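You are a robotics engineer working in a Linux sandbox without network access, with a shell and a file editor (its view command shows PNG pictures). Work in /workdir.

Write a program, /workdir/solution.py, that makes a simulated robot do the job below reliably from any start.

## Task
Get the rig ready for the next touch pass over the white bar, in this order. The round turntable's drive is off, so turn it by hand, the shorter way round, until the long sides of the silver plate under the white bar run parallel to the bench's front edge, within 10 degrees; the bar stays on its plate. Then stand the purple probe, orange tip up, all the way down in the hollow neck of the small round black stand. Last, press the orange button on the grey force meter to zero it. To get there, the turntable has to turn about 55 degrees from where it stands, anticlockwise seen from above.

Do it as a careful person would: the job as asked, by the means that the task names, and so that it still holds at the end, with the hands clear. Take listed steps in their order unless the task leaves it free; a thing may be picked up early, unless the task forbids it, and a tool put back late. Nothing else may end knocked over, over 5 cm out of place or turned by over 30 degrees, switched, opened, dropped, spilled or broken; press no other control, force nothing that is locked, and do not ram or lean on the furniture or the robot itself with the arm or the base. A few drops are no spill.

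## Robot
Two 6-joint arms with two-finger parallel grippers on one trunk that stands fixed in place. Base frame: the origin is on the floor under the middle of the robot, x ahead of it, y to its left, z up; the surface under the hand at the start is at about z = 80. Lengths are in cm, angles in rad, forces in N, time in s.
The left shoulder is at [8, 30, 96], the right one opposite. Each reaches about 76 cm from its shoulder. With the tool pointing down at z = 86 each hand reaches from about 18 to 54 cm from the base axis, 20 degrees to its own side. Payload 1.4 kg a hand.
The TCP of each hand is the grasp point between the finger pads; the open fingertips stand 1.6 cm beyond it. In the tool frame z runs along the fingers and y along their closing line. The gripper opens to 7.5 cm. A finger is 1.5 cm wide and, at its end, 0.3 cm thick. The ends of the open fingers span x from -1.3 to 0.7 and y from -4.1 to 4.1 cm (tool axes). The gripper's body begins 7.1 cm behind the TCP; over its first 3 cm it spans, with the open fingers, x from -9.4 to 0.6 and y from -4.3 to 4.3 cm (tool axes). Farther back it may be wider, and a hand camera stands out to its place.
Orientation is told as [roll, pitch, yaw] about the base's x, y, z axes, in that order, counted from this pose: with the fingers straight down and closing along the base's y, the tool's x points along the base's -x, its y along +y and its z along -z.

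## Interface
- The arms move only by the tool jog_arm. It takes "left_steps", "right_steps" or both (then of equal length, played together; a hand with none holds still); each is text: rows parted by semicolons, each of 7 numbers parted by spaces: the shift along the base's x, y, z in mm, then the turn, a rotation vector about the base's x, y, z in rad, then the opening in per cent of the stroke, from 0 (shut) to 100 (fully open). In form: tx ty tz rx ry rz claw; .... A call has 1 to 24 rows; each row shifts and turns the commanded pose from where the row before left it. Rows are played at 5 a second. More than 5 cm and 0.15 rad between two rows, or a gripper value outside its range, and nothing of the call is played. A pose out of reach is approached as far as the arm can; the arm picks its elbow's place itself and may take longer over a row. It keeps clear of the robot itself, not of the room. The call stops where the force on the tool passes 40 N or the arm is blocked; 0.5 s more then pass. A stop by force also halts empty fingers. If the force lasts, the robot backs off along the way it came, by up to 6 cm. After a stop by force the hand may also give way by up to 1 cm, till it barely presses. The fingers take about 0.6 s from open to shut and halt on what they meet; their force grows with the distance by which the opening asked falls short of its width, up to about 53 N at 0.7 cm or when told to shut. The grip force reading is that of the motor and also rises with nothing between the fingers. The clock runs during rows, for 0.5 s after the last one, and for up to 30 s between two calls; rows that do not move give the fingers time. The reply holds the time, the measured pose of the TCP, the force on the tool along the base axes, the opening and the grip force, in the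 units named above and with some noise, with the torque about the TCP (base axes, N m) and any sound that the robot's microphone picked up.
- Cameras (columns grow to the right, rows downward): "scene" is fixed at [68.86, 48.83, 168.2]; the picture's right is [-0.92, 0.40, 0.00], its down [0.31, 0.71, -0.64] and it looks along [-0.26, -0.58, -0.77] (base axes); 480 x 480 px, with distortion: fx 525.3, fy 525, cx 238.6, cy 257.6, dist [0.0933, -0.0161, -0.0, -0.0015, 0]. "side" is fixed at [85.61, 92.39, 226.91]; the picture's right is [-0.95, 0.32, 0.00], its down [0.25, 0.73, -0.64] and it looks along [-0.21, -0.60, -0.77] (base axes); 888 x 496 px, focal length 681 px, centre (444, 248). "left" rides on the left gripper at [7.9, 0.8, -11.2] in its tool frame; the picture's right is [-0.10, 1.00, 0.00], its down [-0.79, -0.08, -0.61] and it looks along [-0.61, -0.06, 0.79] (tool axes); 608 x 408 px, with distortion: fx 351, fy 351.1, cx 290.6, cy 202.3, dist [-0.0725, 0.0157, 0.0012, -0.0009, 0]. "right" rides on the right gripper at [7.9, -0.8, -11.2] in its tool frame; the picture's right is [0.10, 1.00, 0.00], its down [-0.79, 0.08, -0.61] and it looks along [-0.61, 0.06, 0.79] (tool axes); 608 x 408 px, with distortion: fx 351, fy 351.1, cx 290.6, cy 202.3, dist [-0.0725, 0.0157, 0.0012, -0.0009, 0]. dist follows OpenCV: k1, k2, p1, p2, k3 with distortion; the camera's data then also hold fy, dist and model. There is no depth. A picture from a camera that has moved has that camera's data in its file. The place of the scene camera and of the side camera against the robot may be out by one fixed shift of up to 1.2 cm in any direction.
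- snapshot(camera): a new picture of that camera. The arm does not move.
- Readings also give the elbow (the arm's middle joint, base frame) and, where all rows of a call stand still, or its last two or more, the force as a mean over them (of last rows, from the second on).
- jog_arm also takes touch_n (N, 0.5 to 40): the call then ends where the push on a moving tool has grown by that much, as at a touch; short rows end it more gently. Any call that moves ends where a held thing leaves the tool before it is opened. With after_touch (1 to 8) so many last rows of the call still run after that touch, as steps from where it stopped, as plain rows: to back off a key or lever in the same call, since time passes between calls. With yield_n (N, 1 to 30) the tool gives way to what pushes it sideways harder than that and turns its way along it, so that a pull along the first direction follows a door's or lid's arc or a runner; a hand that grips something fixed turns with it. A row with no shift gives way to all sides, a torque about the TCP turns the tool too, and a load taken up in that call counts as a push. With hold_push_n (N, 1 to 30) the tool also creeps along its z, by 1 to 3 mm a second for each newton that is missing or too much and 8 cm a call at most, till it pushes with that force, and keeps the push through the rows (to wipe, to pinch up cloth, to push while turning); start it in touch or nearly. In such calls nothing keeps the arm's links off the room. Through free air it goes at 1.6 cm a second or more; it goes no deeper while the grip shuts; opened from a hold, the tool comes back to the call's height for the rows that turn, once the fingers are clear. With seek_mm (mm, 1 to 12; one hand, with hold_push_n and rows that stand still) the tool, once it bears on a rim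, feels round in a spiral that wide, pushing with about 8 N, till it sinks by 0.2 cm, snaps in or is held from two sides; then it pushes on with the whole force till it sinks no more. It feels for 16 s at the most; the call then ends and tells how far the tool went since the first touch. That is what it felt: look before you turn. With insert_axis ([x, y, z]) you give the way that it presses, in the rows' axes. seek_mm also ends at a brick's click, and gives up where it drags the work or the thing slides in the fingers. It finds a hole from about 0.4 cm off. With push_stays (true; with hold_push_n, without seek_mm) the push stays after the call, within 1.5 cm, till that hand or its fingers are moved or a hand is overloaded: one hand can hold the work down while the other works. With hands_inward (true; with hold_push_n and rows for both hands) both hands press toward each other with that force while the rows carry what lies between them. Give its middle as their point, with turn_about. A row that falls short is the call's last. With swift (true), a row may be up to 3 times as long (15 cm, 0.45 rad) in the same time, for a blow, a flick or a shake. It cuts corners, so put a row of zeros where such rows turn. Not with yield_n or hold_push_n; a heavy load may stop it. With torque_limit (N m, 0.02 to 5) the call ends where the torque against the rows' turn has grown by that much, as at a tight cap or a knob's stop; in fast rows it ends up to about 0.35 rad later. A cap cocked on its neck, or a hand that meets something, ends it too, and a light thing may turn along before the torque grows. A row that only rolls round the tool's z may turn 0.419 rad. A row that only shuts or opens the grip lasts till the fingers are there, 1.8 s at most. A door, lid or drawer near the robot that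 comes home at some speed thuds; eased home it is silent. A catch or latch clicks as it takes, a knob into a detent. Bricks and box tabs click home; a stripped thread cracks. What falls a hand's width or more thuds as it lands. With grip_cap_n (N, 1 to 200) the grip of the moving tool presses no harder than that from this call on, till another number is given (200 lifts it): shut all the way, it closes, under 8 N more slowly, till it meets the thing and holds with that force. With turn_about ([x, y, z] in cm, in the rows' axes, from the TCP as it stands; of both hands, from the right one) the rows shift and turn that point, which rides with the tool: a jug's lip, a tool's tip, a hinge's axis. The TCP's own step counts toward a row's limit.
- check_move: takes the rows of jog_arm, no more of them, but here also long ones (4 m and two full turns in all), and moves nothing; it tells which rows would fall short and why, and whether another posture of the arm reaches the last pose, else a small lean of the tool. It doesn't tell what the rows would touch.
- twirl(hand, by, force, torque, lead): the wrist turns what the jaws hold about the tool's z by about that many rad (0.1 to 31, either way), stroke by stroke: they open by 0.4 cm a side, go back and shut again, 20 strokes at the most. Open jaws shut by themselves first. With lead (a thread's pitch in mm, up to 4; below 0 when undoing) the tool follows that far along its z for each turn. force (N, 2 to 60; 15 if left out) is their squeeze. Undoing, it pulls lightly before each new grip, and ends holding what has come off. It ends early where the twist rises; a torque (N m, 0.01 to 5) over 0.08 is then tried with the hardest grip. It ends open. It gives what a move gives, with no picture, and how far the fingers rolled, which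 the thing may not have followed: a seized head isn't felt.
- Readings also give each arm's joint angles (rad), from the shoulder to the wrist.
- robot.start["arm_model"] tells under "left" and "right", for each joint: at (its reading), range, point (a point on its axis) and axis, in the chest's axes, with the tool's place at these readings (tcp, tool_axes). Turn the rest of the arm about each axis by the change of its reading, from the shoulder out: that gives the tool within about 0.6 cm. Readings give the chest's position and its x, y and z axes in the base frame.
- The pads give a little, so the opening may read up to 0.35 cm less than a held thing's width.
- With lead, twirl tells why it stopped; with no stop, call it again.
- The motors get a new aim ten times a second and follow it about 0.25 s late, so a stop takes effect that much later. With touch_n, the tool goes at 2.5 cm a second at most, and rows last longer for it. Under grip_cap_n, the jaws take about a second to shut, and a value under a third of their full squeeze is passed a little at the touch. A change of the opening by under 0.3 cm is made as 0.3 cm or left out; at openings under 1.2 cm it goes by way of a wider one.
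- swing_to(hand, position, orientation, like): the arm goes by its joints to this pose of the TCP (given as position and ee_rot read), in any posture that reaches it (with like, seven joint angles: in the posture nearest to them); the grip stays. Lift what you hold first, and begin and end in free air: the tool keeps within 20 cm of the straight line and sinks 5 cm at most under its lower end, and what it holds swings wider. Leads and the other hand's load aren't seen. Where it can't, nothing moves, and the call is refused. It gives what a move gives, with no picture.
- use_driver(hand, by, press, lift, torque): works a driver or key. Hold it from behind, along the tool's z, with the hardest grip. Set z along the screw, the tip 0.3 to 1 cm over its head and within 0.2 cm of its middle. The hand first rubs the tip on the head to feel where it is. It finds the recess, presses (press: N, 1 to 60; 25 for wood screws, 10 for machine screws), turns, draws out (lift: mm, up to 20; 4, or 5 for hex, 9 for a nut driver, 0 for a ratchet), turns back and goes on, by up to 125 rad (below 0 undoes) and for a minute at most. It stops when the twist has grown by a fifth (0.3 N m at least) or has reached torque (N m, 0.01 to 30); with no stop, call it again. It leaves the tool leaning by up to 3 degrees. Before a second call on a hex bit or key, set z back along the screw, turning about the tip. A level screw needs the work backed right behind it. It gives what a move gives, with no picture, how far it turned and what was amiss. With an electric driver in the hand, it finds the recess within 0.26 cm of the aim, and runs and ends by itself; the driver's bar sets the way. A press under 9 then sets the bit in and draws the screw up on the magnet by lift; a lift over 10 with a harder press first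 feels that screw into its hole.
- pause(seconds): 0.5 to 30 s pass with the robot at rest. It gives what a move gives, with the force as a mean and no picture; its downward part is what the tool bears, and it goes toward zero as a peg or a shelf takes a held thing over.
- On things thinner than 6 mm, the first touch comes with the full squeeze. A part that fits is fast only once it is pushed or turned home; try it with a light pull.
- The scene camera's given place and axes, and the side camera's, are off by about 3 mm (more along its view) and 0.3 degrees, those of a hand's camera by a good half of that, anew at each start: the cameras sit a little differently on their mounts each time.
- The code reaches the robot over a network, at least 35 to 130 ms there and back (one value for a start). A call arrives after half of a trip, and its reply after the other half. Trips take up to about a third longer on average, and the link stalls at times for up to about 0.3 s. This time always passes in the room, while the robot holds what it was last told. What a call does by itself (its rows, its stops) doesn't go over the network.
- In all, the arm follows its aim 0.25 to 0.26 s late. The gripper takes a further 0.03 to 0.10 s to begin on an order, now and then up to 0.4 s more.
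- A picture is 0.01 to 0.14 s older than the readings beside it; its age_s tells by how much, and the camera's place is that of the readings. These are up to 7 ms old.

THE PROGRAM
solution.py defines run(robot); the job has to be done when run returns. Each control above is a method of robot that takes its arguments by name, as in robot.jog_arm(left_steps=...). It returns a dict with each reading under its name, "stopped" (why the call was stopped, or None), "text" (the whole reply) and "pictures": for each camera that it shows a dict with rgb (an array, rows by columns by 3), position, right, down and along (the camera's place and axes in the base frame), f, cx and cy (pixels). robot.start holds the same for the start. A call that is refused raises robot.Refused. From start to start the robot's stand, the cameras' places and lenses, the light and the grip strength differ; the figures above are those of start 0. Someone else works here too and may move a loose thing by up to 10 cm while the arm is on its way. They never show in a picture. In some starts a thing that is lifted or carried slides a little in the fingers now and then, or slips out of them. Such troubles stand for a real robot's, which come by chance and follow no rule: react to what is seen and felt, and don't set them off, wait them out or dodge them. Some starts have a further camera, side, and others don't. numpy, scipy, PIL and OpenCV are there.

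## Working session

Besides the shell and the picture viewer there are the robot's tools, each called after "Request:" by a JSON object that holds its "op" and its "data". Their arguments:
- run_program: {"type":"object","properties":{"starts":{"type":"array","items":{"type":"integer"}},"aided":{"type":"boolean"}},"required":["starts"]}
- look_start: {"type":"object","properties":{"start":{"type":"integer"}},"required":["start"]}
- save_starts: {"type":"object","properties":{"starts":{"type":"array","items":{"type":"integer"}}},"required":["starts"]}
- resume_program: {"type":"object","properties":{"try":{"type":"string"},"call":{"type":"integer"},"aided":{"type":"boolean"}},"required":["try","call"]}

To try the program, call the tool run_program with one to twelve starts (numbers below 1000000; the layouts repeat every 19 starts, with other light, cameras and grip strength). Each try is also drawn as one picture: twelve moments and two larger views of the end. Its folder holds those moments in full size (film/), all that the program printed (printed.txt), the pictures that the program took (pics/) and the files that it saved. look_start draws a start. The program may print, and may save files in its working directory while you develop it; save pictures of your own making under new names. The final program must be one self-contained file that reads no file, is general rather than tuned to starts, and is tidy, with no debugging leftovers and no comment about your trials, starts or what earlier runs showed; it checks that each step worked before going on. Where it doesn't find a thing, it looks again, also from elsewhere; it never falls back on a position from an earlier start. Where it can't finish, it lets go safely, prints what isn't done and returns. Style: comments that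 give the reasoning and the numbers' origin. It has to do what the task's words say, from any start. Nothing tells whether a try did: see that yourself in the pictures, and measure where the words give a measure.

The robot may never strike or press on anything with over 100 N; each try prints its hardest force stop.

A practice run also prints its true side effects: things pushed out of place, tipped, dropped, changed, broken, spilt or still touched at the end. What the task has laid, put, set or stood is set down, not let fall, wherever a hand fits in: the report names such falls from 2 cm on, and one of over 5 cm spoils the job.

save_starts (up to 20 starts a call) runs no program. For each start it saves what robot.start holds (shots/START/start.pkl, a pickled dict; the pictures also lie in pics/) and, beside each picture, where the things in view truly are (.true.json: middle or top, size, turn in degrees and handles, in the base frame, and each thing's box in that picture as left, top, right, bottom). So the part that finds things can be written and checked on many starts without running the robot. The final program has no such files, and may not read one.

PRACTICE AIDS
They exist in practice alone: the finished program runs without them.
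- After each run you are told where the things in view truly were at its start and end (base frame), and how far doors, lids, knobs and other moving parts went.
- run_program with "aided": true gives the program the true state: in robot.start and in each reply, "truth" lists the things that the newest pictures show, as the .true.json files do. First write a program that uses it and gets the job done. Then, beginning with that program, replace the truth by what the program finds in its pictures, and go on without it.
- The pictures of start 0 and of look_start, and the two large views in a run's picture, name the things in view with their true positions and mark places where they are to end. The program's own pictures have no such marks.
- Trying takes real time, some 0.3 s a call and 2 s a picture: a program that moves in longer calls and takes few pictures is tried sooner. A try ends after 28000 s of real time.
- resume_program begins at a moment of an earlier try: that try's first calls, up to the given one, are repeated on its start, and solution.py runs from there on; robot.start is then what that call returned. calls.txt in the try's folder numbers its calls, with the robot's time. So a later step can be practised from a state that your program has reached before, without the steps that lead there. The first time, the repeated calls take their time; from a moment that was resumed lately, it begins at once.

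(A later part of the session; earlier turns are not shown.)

```bash
cd /workdir; cat src/p4_find.py
```

```text
# ---------------------------------------------------------------- finding things
# Each finder gives a pose, or None where too little of the outline is there.

HAND_SLACK = [1.5, 1.5, 1.5, rad(4), rad(4), rad(4)]  # a hand camera is 2 to 6 degrees off
FIXED_SLACK = [1.5, 1.5, 0.5, rad(0.3), rad(0.3), rad(10)]  # a fixed one only 0.3 degrees


def best_fit(view, shape, guesses, reach, share, slack=None, in_view=0.6):
    """The best of the fitted guesses, if that share of its edges in view is found.

    Where less than `in_view` of the outline shows, the share is taken of that much.
    """
    slack = slack or (HAND_SLACK if view.on_hand else FIXED_SLACK)
    matches = [view.fit(shape, guess, slack, reach) for guess in guesses]
    sound = [m for m in matches if m.hits >= share * max(m.seen, in_view * m.total)]
    return max(sound, key=lambda m: m.hits).pose if sound else None


def likely_poses(view, shape, places, axes, count, reach, enough):
    """The few places of a grid where the shape fits best, as guesses to fit from."""
    scores = view.sweep(shape, places, axes, reach, enough)
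    return [Pose(places[i], axes) for i in peaks(scores, count)]


def heights(view):
    """A hand camera's tilt error makes things seem up to 3 cm high or low."""
    return span(3, 1.5) if view.on_hand else np.zeros(1)


def find_table(view):
    guesses = []
    angles = np.arange(0, 2 * np.pi, rad(10))
    for height in DISC_TOP + heights(view):
        slabs = grid(np.arange(45, 100), np.arange(-45, 45), [height])[:, :, 0]
        # The bar's slab is white, so try only the bright places.
        grey = view.sample(slabs + SLAB_TOP * Z, GREY) * view.shows(slabs + SLAB_TOP * Z)
        bright = (maximum_filter(grey, 3) > grey.max() - 25) & (grey > 0)
        scores = np.zeros(bright.shape + angles.shape)
        for i, angle in enumerate(angles):
            axes = about(2, angle)
            middles = slabs[bright] + PLATE_SHIFT * axes[:, 1]
            scores[bright, i] = view.sweep(table_shape, middles, axes, 0.6, 25)
        guesses += [Pose(slabs[i, j] + PLATE_SHIFT * toward(angles[k] + np.pi / 2), about(2, angles[k]))
                    for i, j, k in peaks(scores, 6)]
    return best_fit(view, table_shape, guesses, 1.0, 0.62)


def find_turned_table(view, table):
    """For a fixed camera, once the disc has been turned about its known middle."""
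    places = table.at + grid(span(1.6, 0.8), span(1.6, 0.8), [0])[:, :, 0]
    axes = [about(2, heading(table.axes[:, 0]) + angle) for angle in span(rad(81), rad(5))]
    scores = np.stack([view.sweep(table_shape, places, a, 0.5, 25) for a in axes], -1)
    guesses = [Pose(places[i, j], axes[k]) for i, j, k in peaks(scores, 3)]
    return best_fit(view, table_shape, guesses, 0.8, 0.62)


def find_table_near(view, table):
    """For a hand camera: 10 degrees of error shift the table by 8 cm, but hardly turn it."""
    across = axes_along(table.at - view.eye, Z)
    places = table.at + grid(span(8, 0.5), span(8, 0.5), span(3, 1.5)) @ across.T
    return best_fit(view, table_shape, likely_poses(view, table_shape, places, table.axes, 5, 0.3, 25), 1.0, 0.62)


def find_front_edge(view):
    """The heading of the bench's front edge: a long line with lighter floor before it."""
    angles = np.pi / 2 + span(rad(25), rad(0.5))
    along, across = toward(angles)[:, None, None], toward(angles - np.pi / 2)[:, None, None]
    points = (np.arange(18, 45, 0.4)[:, None] * X + BENCH * Z)[:, None] + span(55, 2)[:, None] * along
    step = view.sample(points - 0.5 * across, GREY) - view.sample(points + 0.5 * across, GREY)
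    votes = np.sum(np.clip(step / 20, -1, 1) * view.shows(points), -1).max(1)
    return angles[np.argmax(votes)] if votes.max() > 15 else None  # 15 votes are 30 cm of edge


def find_stand(view):
    guesses = []
    for height in BENCH + heights(view):
        places = grid(np.arange(25, 75, 0.35), np.arange(-55, 55, 0.35), [height])[:, :, 0]
        # A hand is only asked about what lies within half a metre of it.
        tried = view.shows(places + STAND_TOP * Z) & (length(places - view.eye) < (50 if view.on_hand else np.inf))
        scores = np.zeros(tried.shape)
        scores[tried] = view.sweep(stand_shape, places[tried], np.eye(3), 0.22, 14)
        guesses += [Pose(places[i], np.eye(3)) for i in peaks(scores, 3 if view.on_hand else 6)]
    # From afar the outline has fewer points, and chance alone finds half of them.
    return best_fit(view, stand_shape, guesses, 0.5, 0.5 if view.on_hand else 0.68)


def find_mouth(view, stand):
    """The stand through the gap between the fingers, within 1 cm of where it was seen from aside."""
    view.clear = cv2.erode(view.clear, np.ones((5, 5), np.uint8))  # keep off the fingers' own edges
    places = stand.at + grid(span(1.05, 0.1), span(1.05, 0.1), span(0.35, 0.3))
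    guesses = likely_poses(view, mouth_shape, places, stand.axes, 3, 0.1, 14)
    return best_fit(view, mouth_shape, guesses, 0.2, 0.6, [0.5, 0.5, 0.3, rad(0.5), rad(0.5), rad(0.5)], 0.2)


def find_neck(view, stand):
    """The stand through the gap between the fingers, within 0.6 cm of where it should be."""
    places = stand.at + grid(span(0.65, 0.1), span(0.65, 0.1), span(0.65, 0.3))
    guesses = likely_poses(view, neck_shape, places, stand.axes, 2, 0.1, 14)
    # A stand that is a neck's width off still matches half of the points.
    return best_fit(view, neck_shape, guesses, 0.1, 0.65, [0.2, 0.2, 0.2, rad(0.5), rad(0.5), rad(0.5)])


def orange_patches(view):
    return view.patches(8, 40, 0.5)


def find_lying_probe(view):
    """A purple patch and an orange one, a probe's length apart, give the guesses."""
    guesses = []
    for level in BENCH + PROBE_RADIUS + heights(view):
        tips = [view.at_height(patch.mean(0), level) for patch in orange_patches(view)]
        for patch in view.patches(255, 325, 0.3)[:3]:
            body = view.at_height(patch, level).mean(0)
            for tip in tips:
                if 4 < length(tip - body) < 14:
                    along = unit(tip - body)
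                    guesses.append(Pose(tip - along * (PROBE_LENGTH + TIP_START) / 2, axes_along(along, Z)))
    return best_fit(view, probe_shape, guesses, 0.8, 0.55)


def find_held_probe(view, hand, held):
    """Its pose in the tool frame; between flat pads it can only slide or swing in their plane."""
    slack = [1, 1, 1, 0.1, 0.1, 0.1]
    probe = best_fit(view, probe_shape, [compose(hand, held)], 0.3, 0.75, slack)
    if probe is None:
        grip = held.at + length(held.at) * held.axes[:, 2]
        slides = grid(span(1, 0.25), [0], span(3.5, 0.25))[:, 0] @ (hand.axes @ held.axes).T
        guesses = []
        for angle in span(rad(41), rad(5)):
            axes = about(1, angle) @ held.axes
            start = compose(hand, Pose(grip - length(held.at) * axes[:, 2], axes))
            # Seen end-on the outline shrinks to a ring, which any orange blob would fit.
            if abs(unit(view.eye - start.at) @ start.axes[:, 2]) < np.cos(rad(8)):
                guesses += likely_poses(view, probe_shape, start.at + slides, start.axes, 1, 0.15, 20)
        probe = best_fit(view, probe_shape, guesses, 0.3, 0.55, slack)
    if probe is None:
        return None
    probe = relative(hand, probe)
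    return Pose(probe.at, axes_along(probe.axes[:, 2], held.axes[:, 0]))


def find_seated_probe(view, stand):
    """The probe upright on the floor of the neck; the stand is sought within 3 cm of its last place."""
    places = stand.at + grid(span(3, 0.25), span(3, 0.25), [0])[:, :, 0]
    # The probe hides the mouth and part of the foot, so half of the outline will do.
    stand = best_fit(view, stand_shape, likely_poses(view, stand_shape, places, stand.axes, 3, 0.22, 14), 0.5, 0.45)
    if stand is None:
        return None
    places = stand.at + grid(span(0.3, 0.3), span(0.3, 0.3), np.arange(WELL_FLOOR, STAND_TOP, 0.3)) @ stand.axes.T
    guesses = likely_poses(view, seated_probe_shape, places, stand.axes, 2, 0.2, 20)
    probe = best_fit(view, seated_probe_shape, guesses, 0.4, 0.55, [0.3, 0.3, 1.5, rad(3), rad(3), rad(3)])
    return probe if probe and relative(stand, probe).at[2] < WELL_FLOOR + 1.0 else None


def find_button(view):
    """Of the orange things, the button is the round one with a teal button 4.4 cm from it."""
    guesses = []
    marks = [view.at_height(patch.mean(0), BUTTON_TOP) for patch in view.patches(160, 200, 0.3)]
    for patch, height in itertools.product(orange_patches(view), BUTTON_TOP + heights(view)):
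        if any(2.5 < length(view.at_height(patch.mean(0), BUTTON_TOP) - mark) < 6.5 for mark in marks):
            middle = view.at_height(patch.mean(0), height - BUTTON_HEIGHT / 2)
            guesses.append(Pose(middle + BUTTON_HEIGHT / 2 * Z, np.eye(3)))
    return best_fit(view, button_shape, guesses, 0.4, 0.55)


def find_button_near(view, button):
    """Close up the teal button may be out of the picture; the size gives the distance."""
    guesses = []
    for patch in orange_patches(view):
        middle = view.eye + view.ray(patch.mean(0)) * length(button.at - view.eye)
        if length(middle - button.at) < 8:  # 10 degrees of error at the wrist
            guesses.append(Pose(middle + BUTTON_HEIGHT / 2 * Z, np.eye(3)))
    return best_fit(view, button_shape, guesses, 0.4, 0.7)
```

```bash
cd /workdir; cat src/p5_arm.py src/p6_room.py
```

```text
# ---------------------------------------------------------------- the arms
# Link sizes and joint ranges are those of robot.start["arm_model"].

UPPER_ARM, FOREARM, WRIST_LINK = 26.4, np.array([-6, 0, 24.5]), 7.4
WRIST_TO_TCP = np.array([4.4, 0, 16.625])
ELBOW_CRANK = np.arctan2(-FOREARM[0], FOREARM[2])
# The elbow is kept 0.36 rad short of straight: any straighter, and the hand sinks by 3 cm.
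JOINT_LOW = np.array([-2.58, -1.535, ELBOW_CRANK + 0.36, -1.535, -1.535, -2.059])
JOINT_HIGH = np.array([2.58, 2.059, 3.054, 1.535, 1.535, 2.059])
CM_PER_RAD = 14.0  # the reach that a rad of the elbow makes when it is well bent
DOWN = np.diag([-1.0, 1.0, -1.0])  # tool axes with the fingers straight down
FINGERTIP = np.array([0.65, 0, 1.6])  # the corner that is lowest when the hand leans
CAMERA = np.array([7.9, 0, -11.2])
STROKE = 7.5


class Slipped(Failed):
    """The probe has left the fingers."""


def tool_axes(bearing, lean):
    """Fingers leaning from straight down toward a bearing, the camera behind them."""
    return about(2, bearing) @ about(1, -lean) @ DOWN


def placed(axes, point, at):
    """The hand pose that puts a point of the tool frame at a place."""
    return Pose(at - axes @ point, axes)


def inverse(base, pose):
    """The joint angles for a hand pose; one beyond reach gives a straight elbow."""
    wrist = pose.at - pose.axes @ WRIST_TO_TCP - base
    swing = heading(wrist)
    axes = about(2, -swing) @ pose.axes
    yaw = np.arcsin(np.clip(axes[1, 2], -1, 1))
    pitch = np.arctan2(axes[0, 2], axes[2, 2]) % (2 * np.pi)
    roll = heading((about(1, pitch) @ about(0, -yaw)).T @ axes[:, 0])
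    out = length(flat(wrist)) - 2 - WRIST_LINK * np.sin(pitch)
    up = wrist[2] - WRIST_LINK * np.cos(pitch)
    fore = length(FOREARM)
    bend = np.arccos(np.clip((out ** 2 + up ** 2 - UPPER_ARM ** 2 - fore ** 2) / (2 * UPPER_ARM * fore), -1, 1))
    shoulder = np.arctan2(out, up) - np.arctan2(fore * np.sin(bend), UPPER_ARM + fore * np.cos(bend))
    elbow = bend + ELBOW_CRANK
    return np.array([swing, shoulder, elbow, pitch - shoulder - elbow, yaw, roll])


def stretch(elbow):
    """The distance from shoulder to wrist."""
    return length(UPPER_ARM * Z + about(1, elbow) @ FOREARM)


def forward(base, joints):
    """The hand's pose, and the places of the shoulder, the elbow and the wrist's two hinges."""
    axes = about(2, joints[0])
    points = [base + axes @ (2 * X)]
    for angle, part in zip(joints[1:4], (UPPER_ARM * Z, FOREARM, WRIST_LINK * Z)):
        axes = axes @ about(1, angle)
        points.append(points[-1] + axes @ part)
    axes = axes @ about(0, -joints[4]) @ about(2, joints[5])
    return Pose(points[-1] + axes @ WRIST_TO_TCP, axes), np.array(points)


class Arm:
    """One arm, with its poses corrected for what the wrist's three joints read wrong.

    Moves are sent as steps from the measured pose, so the sag is carried along.
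    """

    def __init__(self, link, name):
        self.link, self.name = link, name
        self.side = 1 if name == "left" else -1
        self.told_base = self.base = np.array([6, 30 * self.side, 96.0])
        self.home = inverse(self.base, link.hands[name])
        self.offsets = np.zeros(6)  # true joint angles less the readings
        self.excess = np.zeros(3)  # what was sent in vain against something that the hand touches
        self.claw = 100
        self.held = None  # the probe's pose in the tool frame

    @property
    def pose(self):
        return self.pose_at(inverse(self.told_base, self.link.hands[self.name]) + self.offsets)

    @property
    def probe(self):
        return compose(self.pose, self.held)

    @property
    def width(self):
        return self.link.widths[self.name]

    def joints(self, pose):
        return inverse(self.base, pose)

    def pose_at(self, joints):
        return forward(self.base, joints)[0]

    def learn(self, thing, level):
        """Correct the wrist so that the `level` axes of a thing just seen come out horizontal.

        Returns the thing's pose as it then appears.
        """
        before = self.pose
        joints = self.joints(before)
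        hinges = [turn_between(before.axes, self.pose_at(joints + 0.01 * e).axes) / 0.01 for e in np.eye(6)[3:]]
        directions = thing.axes.T[level]
        slope = np.cross(directions, Z) @ np.transpose(hinges)
        # The 0.05 weighs a degree of error in the picture against 4.5 degrees in the joints.
        self.offsets[3:] -= slope.T @ np.linalg.solve(slope @ slope.T + 0.05 * np.eye(len(level)), directions[:, 2])
        # In the start pose the fingertips lie within millimetres of their reading, however they lean.
        told, turned = (forward(self.told_base, self.home + offsets)[0] for offsets in (0, self.offsets))
        self.base = self.told_base + told.at - turned.at
        return compose(self.pose, relative(before, thing))

    def ease(self, *poses):
        """The least distance in rad of any joint from its limit, over these poses."""
        joints = np.array([self.joints(pose) for pose in poses]) - self.offsets
        margins = np.minimum(joints - JOINT_LOW, JOINT_HIGH - joints)
        # A nearly straight elbow gains little reach by a rad, so the reach left counts too.
        return min(margins.min(), (stretch(JOINT_LOW[2]) - stretch(joints[:, 2].min())) / CM_PER_RAD)

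    def spheres(self, joints, opening=None):
        """Balls (x, y, z, radius) that enclose the arm; the two fingertips come first."""
        pose, (_, elbow, pitch, yaw) = forward(self.base, joints)
        half = (self.width if opening is None else opening) / 2
        fingers = ((-0.2, half + 0.2, 0.9, 1.0), (-2.0, half + 0.3, -3.5, 2.6),
                   (-2.0, half / 2 + 1.5, -8.5, 3.4), (-7.0, half / 2 + 1.5, -8.5, 3.4))
        balls = [(x, side * y, z, radius) for x, y, z, radius in fingers for side in (1, -1)]
        balls += [(-4.4, 0, -13, 4), (3.5, 0, -12, 1.8), (*CAMERA, 2.4)]  # motor, camera arm, camera
        if self.held is not None:
            balls += [(*(self.held.at + s * self.held.axes[:, 2]), PROBE_RADIUS) for s in np.linspace(0.8, 13.2, 6)]
        balls = np.array(balls)
        balls[:, :3] = pose.at + balls[:, :3] @ pose.axes.T
        links = np.vstack([np.linspace(elbow, pitch, 5), yaw])
        return np.vstack([balls, np.column_stack([links, np.full(len(links), 4.2)])])

    def play(self, steps):
        """Send rows of shift and turn. Tells whether all of them were played."""
        rows = [" ".join(f"{v:.4f}" for v in (*10 * step[:3], *step[3:], self.claw)) for step in steps]
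        stopped = self.link.jog(self.name, rows)
        if self.held is not None and ("left the tool" in (stopped or "") or self.width < 0.7):
            self.held = None
            raise Slipped("the probe slipped out of the fingers")
        if stopped:
            self.excess = np.zeros(3)  # after a stop the command starts anew from the measured pose
        return not stopped

    def glide(self, way, speed=3.5):
        """Follow way(0) to way(1) at up to `speed` cm a row. The arm is springy, so ease in and out."""
        for count in range(1, 25):
            k = np.arange(count + 1) / count
            told = [forward(self.told_base, self.joints(way(s)) - self.offsets)[0] for s in k * k * (3 - 2 * k)]
            steps = np.array([(*(b.at - a.at), *turn_between(a.axes, b.axes)) for a, b in zip(told, told[1:])])
            jerks = np.diff(steps[:, :3], axis=0, prepend=0, append=0)
            if length(steps[:, :3]).max() < speed and length(steps[:, 3:]).max() < 0.14 and length(jerks).max() < 1:
                return self.play(steps)
        return self.glide(lambda s: way(s / 2), speed) and self.glide(lambda s: way((1 + s) / 2), speed)

    def line(self, goal):
        start = self.pose
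        spin = turn_between(start.axes, goal.axes)
        return self.glide(lambda s: Pose(start.at + s * (goal.at - start.at), turn(s * spin) @ start.axes), 2.0)

    def shift(self, by):
        return self.line(shifted(self.pose, by))

    def miss(self, goal):
        """The shift that brings the working point, fingertip or probe's butt, to where `goal` has it."""
        now, point = self.pose, FINGERTIP if self.held is None else self.held.at
        return goal.at - now.at + (goal.axes - now.axes) @ point

    def settle(self, goal, tolerance, tries):
        """Go to a pose and send what friction left undone, till the reading agrees."""
        for _ in range(tries):
            aligned = length(turn_between(self.pose.axes, goal.axes)) < 0.02
            if aligned and length(self.miss(goal)) < tolerance:
                break
            if not (self.shift(self.miss(goal)) if aligned else self.line(goal)):
                raise Failed(f"the {self.name} arm was stopped on its way")

    def lower(self, goal, push, beyond, step):
        """Sink to the pose where a touch is due, and up to `beyond` past it. Tells whether it touched.

        The force readings are mostly friction, so a touch is told from the hand
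        falling behind its orders; it ends `push` cm behind. Every step also sends
        the sideways error, since a pressed arm creeps outward.
        """
        for _ in range(60):
            before, miss = self.pose.at, self.miss(goal)
            order = flat(miss) - step * Z
            if miss[2] > beyond or not self.shift(order):
                break
            moved = self.pose.at - before
            moved[2] = min(moved[2], 0)  # a jerk upward comes from a sticking joint, and is no push
            self.excess = self.excess + order - moved if -moved[2] < 0.6 * step else np.zeros(3)
            # Friction alone can swallow 1.1 cm where the joints turn back.
            if -moved[2] < 0.3 * step and -self.excess[2] > (push if miss[2] > -0.8 else max(push, 1.4)):
                return True
        return False

    def relax(self, share=1.0):
        """Take back that share of the push."""
        back, self.excess = -share * self.excess, (1 - share) * self.excess
        if length(back) > 0.05:
            self.shift(back)

    def rise(self, height):
        """Go straight up; friction swallows part of it, so by the reading."""
        top = self.pose.at[2] + height
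        self.relax()
        for _ in range(3):
            missing = top - self.pose.at[2]
            if missing > 0.2 * height:
                self.shift(missing * Z)

    def grip(self, opening):
        """Open to so many cm; 0 shuts with full force."""
        self.claw = 100 * opening / STROKE
        self.play(np.zeros((4, 6)))


# ---------------------------------------------------------------- looking and getting about

HANDS = ("left", "right")


class Link:
    """The robot and its newest readings."""

    def __init__(self, robot):
        self.robot = robot
        self.clicks = 0
        self.note(robot.start)
        self.pictures = dict(robot.start["pictures"])  # good until an arm moves
        self.fixed = [name for name in ("scene", "side") if name in self.pictures]
        self.mounts = {name: relative(self.hands[name], camera_pose(self.picture(name))) for name in HANDS}

    def note(self, reading):
        self.hands = {name: Pose(np.array(reading[name + "_position"], float),
                                 Rotation.from_euler("xyz", reading[name + "_ee_rot"]).as_matrix() @ DOWN)
                      for name in HANDS}
        self.widths = {name: reading[name + "_width"] for name in HANDS}
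        self.clicks += "click" in str(reading.get("heard", ""))

    def jog(self, hand, rows):
        reading = self.robot.jog_arm(**{hand + "_steps": ";".join(rows)})
        self.note(reading)
        self.pictures = {}
        return reading["stopped"]

    def picture(self, camera):
        if camera not in self.pictures:
            self.pictures[camera] = self.robot.snapshot(camera=camera)["pictures"][camera]
        return self.pictures[camera]

    def hand_picture(self, name):
        """The arm may have crept since its last reading; the camera's place tells where to."""
        self.hands[name] = hand_for(self.mounts[name], camera_pose(self.picture(name)))
        return self.picture(name)


class Room:
    """Where things were last seen, and ways for the arms between them."""

    def __init__(self, robot):
        self.link = Link(robot)
        self.arms = [Arm(self.link, name) for name in HANDS]
        self.parked = set()
        self.table = self.stand = None
        self.front = None  # the heading of the bench's front edge
        self.sunk_at = None  # where the probe's butt last sank below the stand's mouth
        self.probe_stands = False

    def other(self, arm):
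        return self.arms[1 - self.arms.index(arm)]

    def hand_view(self, arm):
        """The hand's picture, less what its fingers and the probe in them hide."""
        picture = self.link.hand_picture(arm.name)
        hand = arm.pose
        view = View(picture, compose(hand, self.link.mounts[arm.name]), on_hand=True)
        hulls = [grid([-9.4, 1.2], [-5.5, 5.5], [-6.7, -9.5]).reshape(-1, 3)]
        half = arm.width / 2 + 0.1  # the pads give, so the opening reads small
        # A finger's corners, as (x, z, thickness), from the tip to the root.
        corners = ((0.75, 1.7, 0.3), (-1.3, 1.7, 0.3), (0.75, -4.5, 2.2), (0.75, -7.1, 2.4), (-9.4, -7.1, 2.4))
        for side in (1, -1):
            hulls.append(np.array([(x, side * (half + y), z) for x, z, thick in corners for y in (0, thick)]))
        if arm.held is not None:
            arm.held = find_held_probe(view, hand, arm.held) or arm.held
            ring = (PROBE_RADIUS + 0.05) * toward(rad(np.arange(0, 360, 20)))
            hulls.append(arm.held.at + np.vstack([ring, ring + PROBE_LENGTH * Z]) @ arm.held.axes.T)
        for points in hulls:
            view.hide(hand.at + points @ hand.axes.T)
        return view

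    def hand_look(self, arm, finder, level=UPRIGHT):
        """Find a thing with the hand's camera and correct the wrist by its tilt.

        A fit leans toward its guess, so a large correction is followed by a second fit.
        """
        for _ in range(3):
            found = finder(self.hand_view(arm))
            if found is None:
                return None
            tilt = length(found.axes[2, level])
            found = arm.learn(found, level)
            if tilt < rad(2):
                break
        return found

    def fixed_look(self, finder):
        for camera in self.link.fixed:
            picture = self.link.picture(camera)
            found = finder(View(picture, camera_pose(picture), on_hand=False))
            if found is not None:
                return found
        return None

    def locate(self, name, finder, spots, distance, level=UPRIGHT):
        """Ask the fixed cameras, again with the arms drawn back, then look with a free hand."""
        found = self.fixed_look(finder)
        free = [arm for arm in self.arms if arm.held is None]
        if found is None and not self.parked.issuperset(free):
            for arm in free:
                self.park(arm)
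            found = self.fixed_look(finder)
        for spot in spots:
            for arm in sorted(free, key=lambda arm: length(spot - arm.base)):
                if found is None and self.face(arm, spot, distance):
                    found = self.hand_look(arm, finder, level)
                    break
        if found is None:
            raise Failed(f"the {name} was not found")
        return found

    def face(self, arm, spot, distance):
        """Go to the steepest pose that has the spot in the free part of the hand's picture, if any."""
        sight = unit(np.array([-0.38, 0, 0.93]))  # in the tool frame, just past the fingertips
        for lean in rad(np.arange(10, 61, 5)):
            pose = placed(tool_axes(heading(spot - arm.base), lean), CAMERA + distance * sight, spot)
            # Until the wrist is corrected, the hand may be 3 cm from where it reads.
            if arm.ease(pose) > 0.1 and self.clearance(arm, arm.joints(pose)) > 3:
                self.travel(arm, pose)
                return True
        return False

    def clearance(self, arm, joints, opening=None, apart_from=()):
        """The arm's least distance from things; "fingertips", "bench", "stand" and "other" can be left out."""
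        balls = arm.spheres(joints, opening)[2 if "fingertips" in apart_from else 0:]
        at, radii = balls[:, :3], balls[:, 3]
        # Keep over the bench by the stand's height, since someone may have moved the stand.
        gaps = [] if "bench" in apart_from else [at[:, 2] - BENCH - STAND_TOP]

        def obstacle(sideways, top):
            gaps.append(np.hypot(np.maximum(sideways, 0), np.maximum(at[:, 2] - top, 0)))

        def post(middle, radius, top):
            obstacle(length(flat(at - middle)) - radius, top)

        if self.table is None:
            obstacle(58 - at[:, 0], DISC_TOP + RIDGE_TOP)  # the back of the bench is still unknown
        else:
            post(self.table.at, DISC_RADIUS, DISC_TOP)
            post(self.table.at - PLATE_SHIFT * self.table.axes[:, 1], np.hypot(*PLATE_HALF), DISC_TOP + RIDGE_TOP)
            # The meter and the controller flank the turntable; their knobs stand 8.5 cm high.
            offset = at - self.table.at
            obstacle(np.hypot(np.maximum(-21 - offset[:, 0], 0), np.maximum(20 - abs(offset[:, 1]), 0)), BENCH + 8.5)
        if self.stand is not None and "stand" not in apart_from:
            post(self.stand.at, STAND_RADIUS, BENCH + BRIM_TOP)
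            post(self.stand.at, NECK_RADIUS, BENCH + (WELL_FLOOR + PROBE_LENGTH if self.probe_stands else STAND_TOP))
        if "other" not in apart_from:
            other = self.other(arm)
            others = other.spheres(other.joints(other.pose))
            gaps.append(np.min(length(at[:, None] - others[:, :3]) - others[:, 3], 1))
        return np.min(np.array(gaps) - radii)

    def travel(self, arm, goal):
        """Go to a pose, the other arm out of the way."""
        if self.other(arm).held is None:
            self.park(self.other(arm))
        self.parked.discard(arm)
        self.swing(arm, goal)

    def park(self, arm):
        """Up and out beside the shoulder, clear of the bench and of the other arm."""
        if arm not in self.parked:
            self.swing(arm, Pose(np.array([34, 43 * arm.side, 98.0]), tool_axes(rad(25) * arm.side, rad(15))))
            self.parked.add(arm)

    def swing(self, arm, goal):
        """Go by the joints. A stop means that something is in the way after all, so try again higher up."""
        for margin in (2.5, 4.5, 6.5):
            arm.relax()
            stops = self.route(arm, goal, margin)
            if all(arm.glide(lambda s: arm.pose_at(a + s * (b - a))) for a, b in zip(stops, stops[1:])):
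                return
            arm.rise(3)
        raise Failed(f"the {arm.name} arm was stopped on its way")

    def route(self, arm, goal, margin):
        """Postures to pass, with the shoulder raised at both ends as far as the room needs."""
        first, last = arm.joints(arm.pose), arm.joints(goal)
        needed = min(margin, self.clearance(arm, first) - 0.3, self.clearance(arm, last) - 0.3)
        for lift in (0, 0.1, 0.2, 0.35, 0.5, 0.7):
            raised = lift * np.eye(6)[1]
            stops = [first, first - raised, last - raised, last] if lift else [first, last]
            # 0.04 rad are under 3 cm at the fingertips.
            checks = [np.linspace(a, b, int(np.abs(b - a).max() / 0.04) + 2) for a, b in zip(stops, stops[1:])]
            if all(self.clearance(arm, joints) >= needed for joints in np.vstack(checks)):
                return stops
        raise Failed(f"there is no clear way for the {arm.name} arm")
```

```bash
cd /workdir; cat src/p7_turn.py src/p8_probe.py
```

```text
# ---------------------------------------------------------------- step 1: the turntable
# Posts and wires stand right under the disc, so the rim is not pinched. Shut fingers
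# drag the bare half of the disc instead, and never come near the plate or the bar.

TOLD_TURN = rad(55)
DRAG_RADIUS = 8.0  # 2.4 cm inside the rim
BARE_HALF = rad(55)  # so far round from the bare half's middle, the plate's corners are 3 cm away


def plate_heading(table):
    return heading(table.axes[:, 0])


def turn_left(room):
    """What the disc still has to turn, the shorter way round."""
    return wrap(room.front - plate_heading(room.table), np.pi)


def locate_table(room):
    spots = [np.array([75, y, DISC_TOP + 2]) for y in (0, 20, -20)]  # across the back of the bench
    return room.locate("turntable", find_table, spots, 36)


def measure_table(room):
    """Look at the plate anew; returns how far it is from parallel."""
    room.table = room.fixed_look(lambda view: find_turned_table(view, room.table)) or locate_table(room)
    return abs(turn_left(room))


def turn_table(room):
    room.table = locate_table(room)
    room.stand = room.fixed_look(find_stand)  # if in view, to keep the arm off it
    # "About 55 degrees" is good to 3. A line farther off than that is a leg of the bench, not its edge.
    room.front = plate_heading(room.table) + TOLD_TURN
    edge = room.fixed_look(find_front_edge)
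    if edge is not None and abs(wrap(edge - room.front, np.pi)) < rad(3):
        room.front = edge
    # Of the 10 degrees allowed, 3 are kept for the measuring; the first strokes aim closer still.
    for enough in rad([4, 5, 6, 7, 7, 7]):
        drag_disc(room)
        if measure_table(room) < enough:
            return
    raise Failed(f"the plate is still {np.degrees(abs(turn_left(room))):.0f} degrees off")


def on_disc(table, axes, phase, height=0):
    """The hand's pose with its fingertip over the drag circle, at that heading from the middle."""
    return placed(axes, FINGERTIP, table.at + DRAG_RADIUS * toward(phase) + height * Z)


def over_disc(table, axes, phase):
    """Where a stroke is approached from: drawn back as well as up, which needs no more reach."""
    return shifted(on_disc(table, axes, phase, 6), -3 * unit(flat(axes[:, 2])))


def plan_drag(room, tables, angle):
    """The arm, its axes and the phase at which to touch the disc; `tables` has the disc as each arm sees it."""
    options = []
    starts = heading(room.table.axes[:, 1]) + span(BARE_HALF - rad(14), rad(5))
    # The disc trails the fingertip by a sixth of the way and some 10 degrees of play.
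    way = 1.2 * angle + np.copysign(rad(10), angle)
    for arm, start, lean in itertools.product(room.arms, starts, rad(np.arange(45, 81, 5))):
        table, phases = tables.get(arm, room.table), start + np.linspace(0, way, 3)
        axes = tool_axes(heading(table.at + DRAG_RADIUS * toward(phases[1]) - arm.base), lean)
        eases = [arm.ease(*(on_disc(table, axes, phase, height) for height in (-1, 3))) for phase in phases]
        # A stroke across the arm's line is the surest: pressing then can't turn the disc.
        skew = abs(wrap(phases[1] - heading(arm.base - table.at)))
        if min(eases[:2]) > 0.02:  # a stroke that reaches half way is still of use
            options.append((min(*eases, 0.15) - 0.15 * skew - 0.1 * lean, arm, table, axes, start))
    for _, arm, table, axes, start in sorted(options, key=lambda option: -option[0]):
        if room.clearance(arm, arm.joints(on_disc(table, axes, start, 2)), 0, ("fingertips", "bench", "other")) > 0.5:
            return arm, axes, start
    raise Failed("the turntable is out of reach")


def see_disc(room, arm):
    """The disc where this hand sees it; its turn is known better from the fixed camera."""
    for distance in (32, 38):
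        if room.face(arm, room.table.at + 2 * Z, distance):
            seen = room.hand_look(arm, lambda view: find_table_near(view, room.table))
            if seen is not None:
                return Pose(seen.at, room.table.axes)
    return room.table


def drag_disc(room):
    """One touch of the disc: drag it as near to parallel as that touch allows."""
    tables = {}
    # A look corrects the arm's reach by up to 4 cm, after which the other arm may be the better one.
    while True:
        arm, axes, start = plan_drag(room, tables, turn_left(room))
        if arm in tables:
            break
        tables[arm] = see_disc(room, arm)
    table = tables[arm]
    room.travel(arm, over_disc(table, axes, start))
    arm.grip(0)
    arm.settle(on_disc(table, axes, start, 3), 0.6, 2)
    # So far out the arm gives 1.2 N a cm; the disc needs 2 N, and at 4 cm the arm counts as blocked.
    touching = arm.lower(on_disc(table, axes, start), 2.2, 3.0, 0.6)
    level = arm.pose.at[2]
    for _ in range(8 if touching else 0):
        angle = np.clip(turn_left(room), -rad(30), rad(30))
        tip = arm.pose.at + arm.pose.axes @ FINGERTIP - table.at
        if (abs(angle) < rad(2) or arm.ease(on_disc(table, axes, heading(tip) + angle)) < 0.01
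                or abs(wrap(heading(tip) - heading(room.table.axes[:, 1]))) > BARE_HALF
                or abs(length(flat(tip)) - DRAG_RADIUS) > 1.6 or arm.pose.at[2] < level - 1.2):
            break
        played = arm.glide(lambda s: on_disc(table, axes, heading(tip) + s * angle), 0.6)
        seen = room.fixed_look(lambda view: find_turned_table(view, room.table))
        if seen is None or not played:
            break
        room.table = seen
    arm.rise(2)
    arm.shift(5 * Z - 4 * unit(flat(axes[:, 2])))


# ---------------------------------------------------------------- step 2: the probe
# The probe is taken from its tip's side with the fingers leaning some 35 degrees.
# Held upright, the hand then leans down to it and the camera looks along it from
# above, so one picture holds both the butt and the stand's mouth.

OPENING = 4.0  # 1.2 cm of room on either side of the probe
# Drawn back by these (tool axes), the hand sees all of what it is about to touch.
HOVER, CLOSE = np.array([2.5, 0, -10.5]), np.array([0.8, 0, -3.4])
EASY = 0.04  # rad that a plan leaves to every joint's limit
Grasp = namedtuple("Grasp", "arm held lay")  # lay: where to put it down for a better grip, or None
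Entry = namedtuple("Entry", "worth bearing tilt lookout")


def bench_spots(room):
    """Places on the free strip of the bench in front of the instruments, the middle ones first."""
    return [flat(room.table.at) + np.array([-34, y, BENCH]) for y in (11, -11, 0, 22, -22, 36, -36)]


def lays(room):
    """Poses in which the probe could be laid down, well away from the stand."""
    spots = [spot for spot in bench_spots(room)[:5] if length(flat(spot - room.stand.at)) > 14]
    return [Pose(spot + PROBE_RADIUS * Z - PROBE_LENGTH / 2 * along, axes_along(along, -Z))
            for spot in spots for along in toward(rad(np.arange(0, 360, 30)))]


def held_pose(lean, sense=1, grip=GRIP_POINT):
    """The probe in the tool frame when it and the fingertips both rest on the bench."""
    along = sense * np.array([np.cos(lean), 0, -np.sin(lean)])
    down = np.array([np.sin(lean), 0, np.cos(lean)])
    return Pose(FINGERTIP - PROBE_RADIUS * down - grip * along, axes_along(along, down))


def grip_pose(held, probe):
    """The hand's pose that takes a lying probe so; like that of a held one, its x points down."""
    return hand_for(held, Pose(probe.at, axes_along(probe.axes[:, 2], -Z)))


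def at_mouth(stand, held, bearing, tilt=0, ahead=0, height=0):
    """The hand's pose with the probe's top leaning toward the bearing; the butt's place counts from the mouth."""
    butt = stand.at + (STAND_TOP + height) * Z + ahead * toward(bearing)
    return hand_for(held, Pose(butt, about(2, bearing) @ about(1, tilt)))


def backed(pose, by):
    return shifted(pose, pose.axes @ by)


def pick_ease(room, arm, held, probe):
    """How comfortably the arm reaches a lying probe with that grip; below 0 it can't."""
    pose = grip_pose(held, probe)
    ease = arm.ease(pose, backed(pose, HOVER), shifted(pose, 8 * Z))
    if ease > 0 and room.clearance(arm, arm.joints(pose), OPENING, ("bench", "other")) < 0:
        return -0.01
    return ease


def plan_entry(room, arm, held, aside=7.5):
    """The best way into the neck: with much tilt, easy to reach and near the arm's present posture.

    It starts at a lookout so many cm aside; from 7.5 cm on, the whole stand shows beside the fingers.
    """
    options, now = [], arm.joints(arm.pose)
    for bearing in rad(np.arange(-180, 180, 10)):
        seated = at_mouth(room.stand, held, bearing, height=-WELL_DEPTH)
        upright = arm.ease(seated, shifted(seated, 7 * Z))
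        for tilt, side in itertools.product(rad([30, 22, 14, 0]), (1, -1)) if upright > 0 else ():
            lookout = shifted(at_mouth(room.stand, held, bearing, tilt, 3 * np.sin(tilt) - 4.5, 4),
                              aside * side * toward(bearing + np.pi / 2))
            ease = min(upright, arm.ease(lookout, *(at_mouth(room.stand, held, bearing, tilt, 0, z) for z in (0, 3))))
            # Ease comes first up to 0.1 rad, because close to its limits the arm moves by jerks.
            worth = 2 * min(ease, 0.1) + 0.2 * ease + 0.3 * tilt - 0.01 * length(arm.joints(lookout) - now)
            if ease > EASY / 2:
                options.append((Entry(worth, bearing, tilt, lookout), seated))
    for entry, seated in sorted(options, key=lambda option: -option[0].worth):
        if all(room.clearance(arm, arm.joints(pose), 1.6, ("bench", "stand", "other")) > 1
               for pose in (seated, entry.lookout)):
            return entry
    return None


def plan_grasp(room, probe):
    """A grip that goes straight on to the stand, else one that lays the probe better first."""
    grips = []
    for arm, lean in itertools.product(room.arms, (28, 35, 42)):
        entry = plan_entry(room, arm, held_pose(rad(lean)))
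        if entry is not None:
            grips.append((entry.worth - 0.004 * abs(lean - 35), Grasp(arm, held_pose(rad(lean)), None)))
    if not grips:
        raise Failed("the stand is out of reach")

    def direct(pose):
        eases = [pick_ease(room, grasp.arm, grasp.held, pose) for _, grasp in grips]
        return [(worth + min(ease, 0.15), grasp) for (worth, grasp), ease in zip(grips, eases) if ease > EASY]

    options = direct(probe)
    targets = [] if options else [(lay, max(gain for gain, _ in direct(lay))) for lay in lays(room) if direct(lay)]
    for arm, lean, sense, grip in itertools.product(room.arms, (5, 20, 35, 50), (1, -1), (GRIP_POINT, 4.0)):
        held = held_pose(rad(lean), sense, grip)
        ease = pick_ease(room, arm, held, probe) if targets else 0
        for lay, gain in targets if ease > EASY else ():
            both = min(ease, pick_ease(room, arm, held, lay))
            if both > EASY:
                # Easy now and easy afterward, gripped near the middle and carried a short way.
                worth = min(both, 0.25) + gain + 0.05 * grip - 0.003 * length(lay.at - probe.at)
                options.append((worth, Grasp(arm, held, lay)))
    if not options:
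        raise Failed("the probe is out of reach")
    return max(options, key=lambda option: option[0])[1]


def pick_up(room):
    """Takes the probe; returns the grasp that holds it."""
    probe = None
    for _ in range(6):
        probe = probe or room.locate("probe", find_lying_probe, bench_spots(room), 28, LYING)
        arm, held, _ = grasp = plan_grasp(room, probe)
        room.travel(arm, backed(grip_pose(held, probe), HOVER))
        arm.grip(OPENING)
        before, probe = probe, room.hand_look(arm, find_lying_probe, LYING)
        # Someone may have moved it meanwhile; the cameras themselves differ by up to 3 cm.
        if probe is None or length(probe.at - before.at) > 3.5 or probe.axes[:, 2] @ before.axes[:, 2] < 0.96:
            continue
        arm.settle(backed(grip_pose(held, probe), CLOSE), 0.5, 2)
        before, probe = probe, room.hand_look(arm, find_lying_probe, LYING)
        if probe is not None and length(probe.at - before.at) < 2:
            arm.settle(shifted(grip_pose(held, probe), 1.5 * Z), 0.3, 3)
            arm.lower(grip_pose(held, probe), 0.5, 0.4, 0.5)
            arm.relax(0.5)
            arm.grip(0)
            if 1.1 < arm.width < 1.9:  # the probe is 1.5 cm thick
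                arm.held = held
                arm.rise(4)
                return grasp
            arm.grip(OPENING)
        arm.rise(8)
        probe = None
    raise Failed("the probe could not be gripped")


def lay_down(room, arm, lay=None):
    """Set the held probe down on the bench, by default where that is easiest, and let go."""
    def comfort(lay):
        pose = hand_for(arm.held, lay)
        return min(arm.ease(pose, shifted(pose, 8 * Z)), 0.3) - 0.1 * lay.axes[0, 2]  # best with its tip to the robot

    goal = hand_for(arm.held, lay or max(lays(room), key=comfort))
    room.travel(arm, shifted(goal, 7 * Z))
    arm.settle(shifted(goal, 3 * Z), 0.6, 2)
    arm.lower(goal, 0.7, 3, 0.5)
    arm.relax(0.5)
    arm.held = None
    arm.grip(OPENING)
    arm.rise(8)


def approach_stand(room, arm):
    """Bring the probe beside the stand and see it from there. Returns the way in, or None."""
    room.hand_view(arm)  # for how the probe really sits
    for aside in (7.5, 7.5, 10, 10, 12.5):
        entry = plan_entry(room, arm, arm.held, aside)
        # With under 4.5 cm standing out of the fingers, it would have to drop into the neck.
        if entry is None or length(arm.held.at - FINGERTIP) < 4.5:
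            return None
        room.travel(arm, entry.lookout)
        seen = room.hand_look(arm, find_stand)
        # Where someone has moved the stand, the plan is made anew.
        still = seen is not None and length(flat(seen.at - room.stand.at)) < 3.5
        room.stand = seen or room.locate("stand", find_stand, bench_spots(room), 28)
        if still:
            return entry
    raise Failed("the holding hand does not see the stand")


def depth(room, arm):
    """How far the held probe's butt is below the stand's mouth."""
    return room.stand.at[2] + STAND_TOP - arm.probe.at[2]


def enter(room, arm, entry, aside):
    """Work the butt into the mouth, aiming so many cm beside its middle. Tells whether it sank.

    The neck is only 0.2 cm wider than the probe all round, about what the arm
    scatters by. Leaning, the butt's low edge enters like a wedge from twice as far off.
    """
    def pose(tilt, ahead, low_edge):
        middle = at_mouth(room.stand, arm.held, entry.bearing, tilt, ahead, low_edge + PROBE_RADIUS * np.sin(tilt))
        return shifted(middle, aside * toward(entry.bearing + np.pi / 2))

    # Just beyond the mouth, the butt leaves most of it in view; that look is twice as exact as the last.
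    tilt = entry.tilt
    beyond = pose(tilt, 0.4 + 3.4 * np.sin(tilt), 2.5)
    if arm.ease(beyond) > EASY / 2:
        arm.settle(beyond, 0.4, 3)
        room.stand = find_mouth(room.hand_view(arm), room.stand) or room.stand
    # Of the way back, the play in the gears keeps 0.25 cm; the rest puts the low edge in the mouth's middle.
    back = -0.25 - 1.2 * np.sin(tilt)
    arm.settle(pose(tilt, back, 2.5), 0.6, 2)
    arm.lower(pose(tilt, back, -0.3), 1.2, 1.2, 0.45)
    if length(flat(arm.miss(pose(tilt, back, 0)))) > 0.9:  # beside the neck, going on would shove the stand
        return False
    # Forward till its flank lies on the far rim, then upright, pressing down all the while.
    arm.glide(lambda s: pose(tilt, back + (0.9 * np.sin(tilt) - back) * s, -0.2 * s), 0.25)
    arm.glide(lambda s: pose(tilt * (1 - s), -0.3 * s, -0.8 * s), 0.5)
    return depth(room, arm) > 0.6


def seat(room, arm, bearing):
    """Lower the entered probe to the floor of the neck. Tells whether it got there."""
    # The light stand gives way by some millimetres, so it is now where the butt is.
    room.stand = shifted(room.stand, flat(arm.probe.at - room.stand.at))
    arm.line(at_mouth(room.stand, arm.held, bearing, height=-depth(room, arm) - 0.5))
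    # Beside the neck it would have sunk too. Where the neck can't be made out round it, sinking
    # twice in one place will do, because the stand has been seen in that place in between.
    again = room.sunk_at is not None and length(flat(room.sunk_at - arm.probe.at)) < 1
    room.sunk_at = arm.probe.at
    if not again and find_neck(room.hand_view(arm), room.stand) is None:
        return False
    arm.lower(at_mouth(room.stand, arm.held, bearing, height=-WELL_DEPTH), 1.0, 1.5, 0.7)
    return depth(room, arm) > WELL_DEPTH - 1.5  # stuck higher up, it would fall too far or topple


def release(room, arm, bearing):
    """Open, and back away from the standing probe."""
    arm.relax(0.7)
    arm.held, room.probe_stands = None, True
    arm.grip(OPENING + 0.5)
    arm.shift(-5.5 * toward(bearing) + 1.5 * Z)
    arm.rise(3)


def probe_is_home(room, arm):
    """Whether some camera shows it seated: the hand's, a fixed one, or the hand's from farther back."""
    def seated(view):
        return find_seated_probe(view, room.stand)

    return bool(seated(room.hand_view(arm)) or room.fixed_look(seated)
                or room.face(arm, room.stand.at + 7 * Z, 32) and seated(room.hand_view(arm)))


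def stand_probe(room):
    trouble = "the probe would not go into the stand"
    for _ in range(8):
        room.stand = room.locate("stand", find_stand, bench_spots(room), 28)
        entry = None
        try:
            arm, _, lay = pick_up(room)
            for aside in () if lay else (0, 0, 0.25, -0.25, 0, 0.45, -0.45):
                entry = approach_stand(room, arm)
                if entry is None:
                    break
                if enter(room, arm, entry, aside) and seat(room, arm, entry.bearing):
                    release(room, arm, entry.bearing)
                    break
                arm.rise(depth(room, arm) + 4)
            if arm.held is not None:
                lay_down(room, arm, lay)
                continue
        except Slipped as slip:
            trouble = str(slip)
            if entry is None:
                continue
            release(room, arm, entry.bearing)  # lost near the neck, it may have dropped in
        if probe_is_home(room, arm):
            return
        room.probe_stands = False
    raise Failed(trouble)
```

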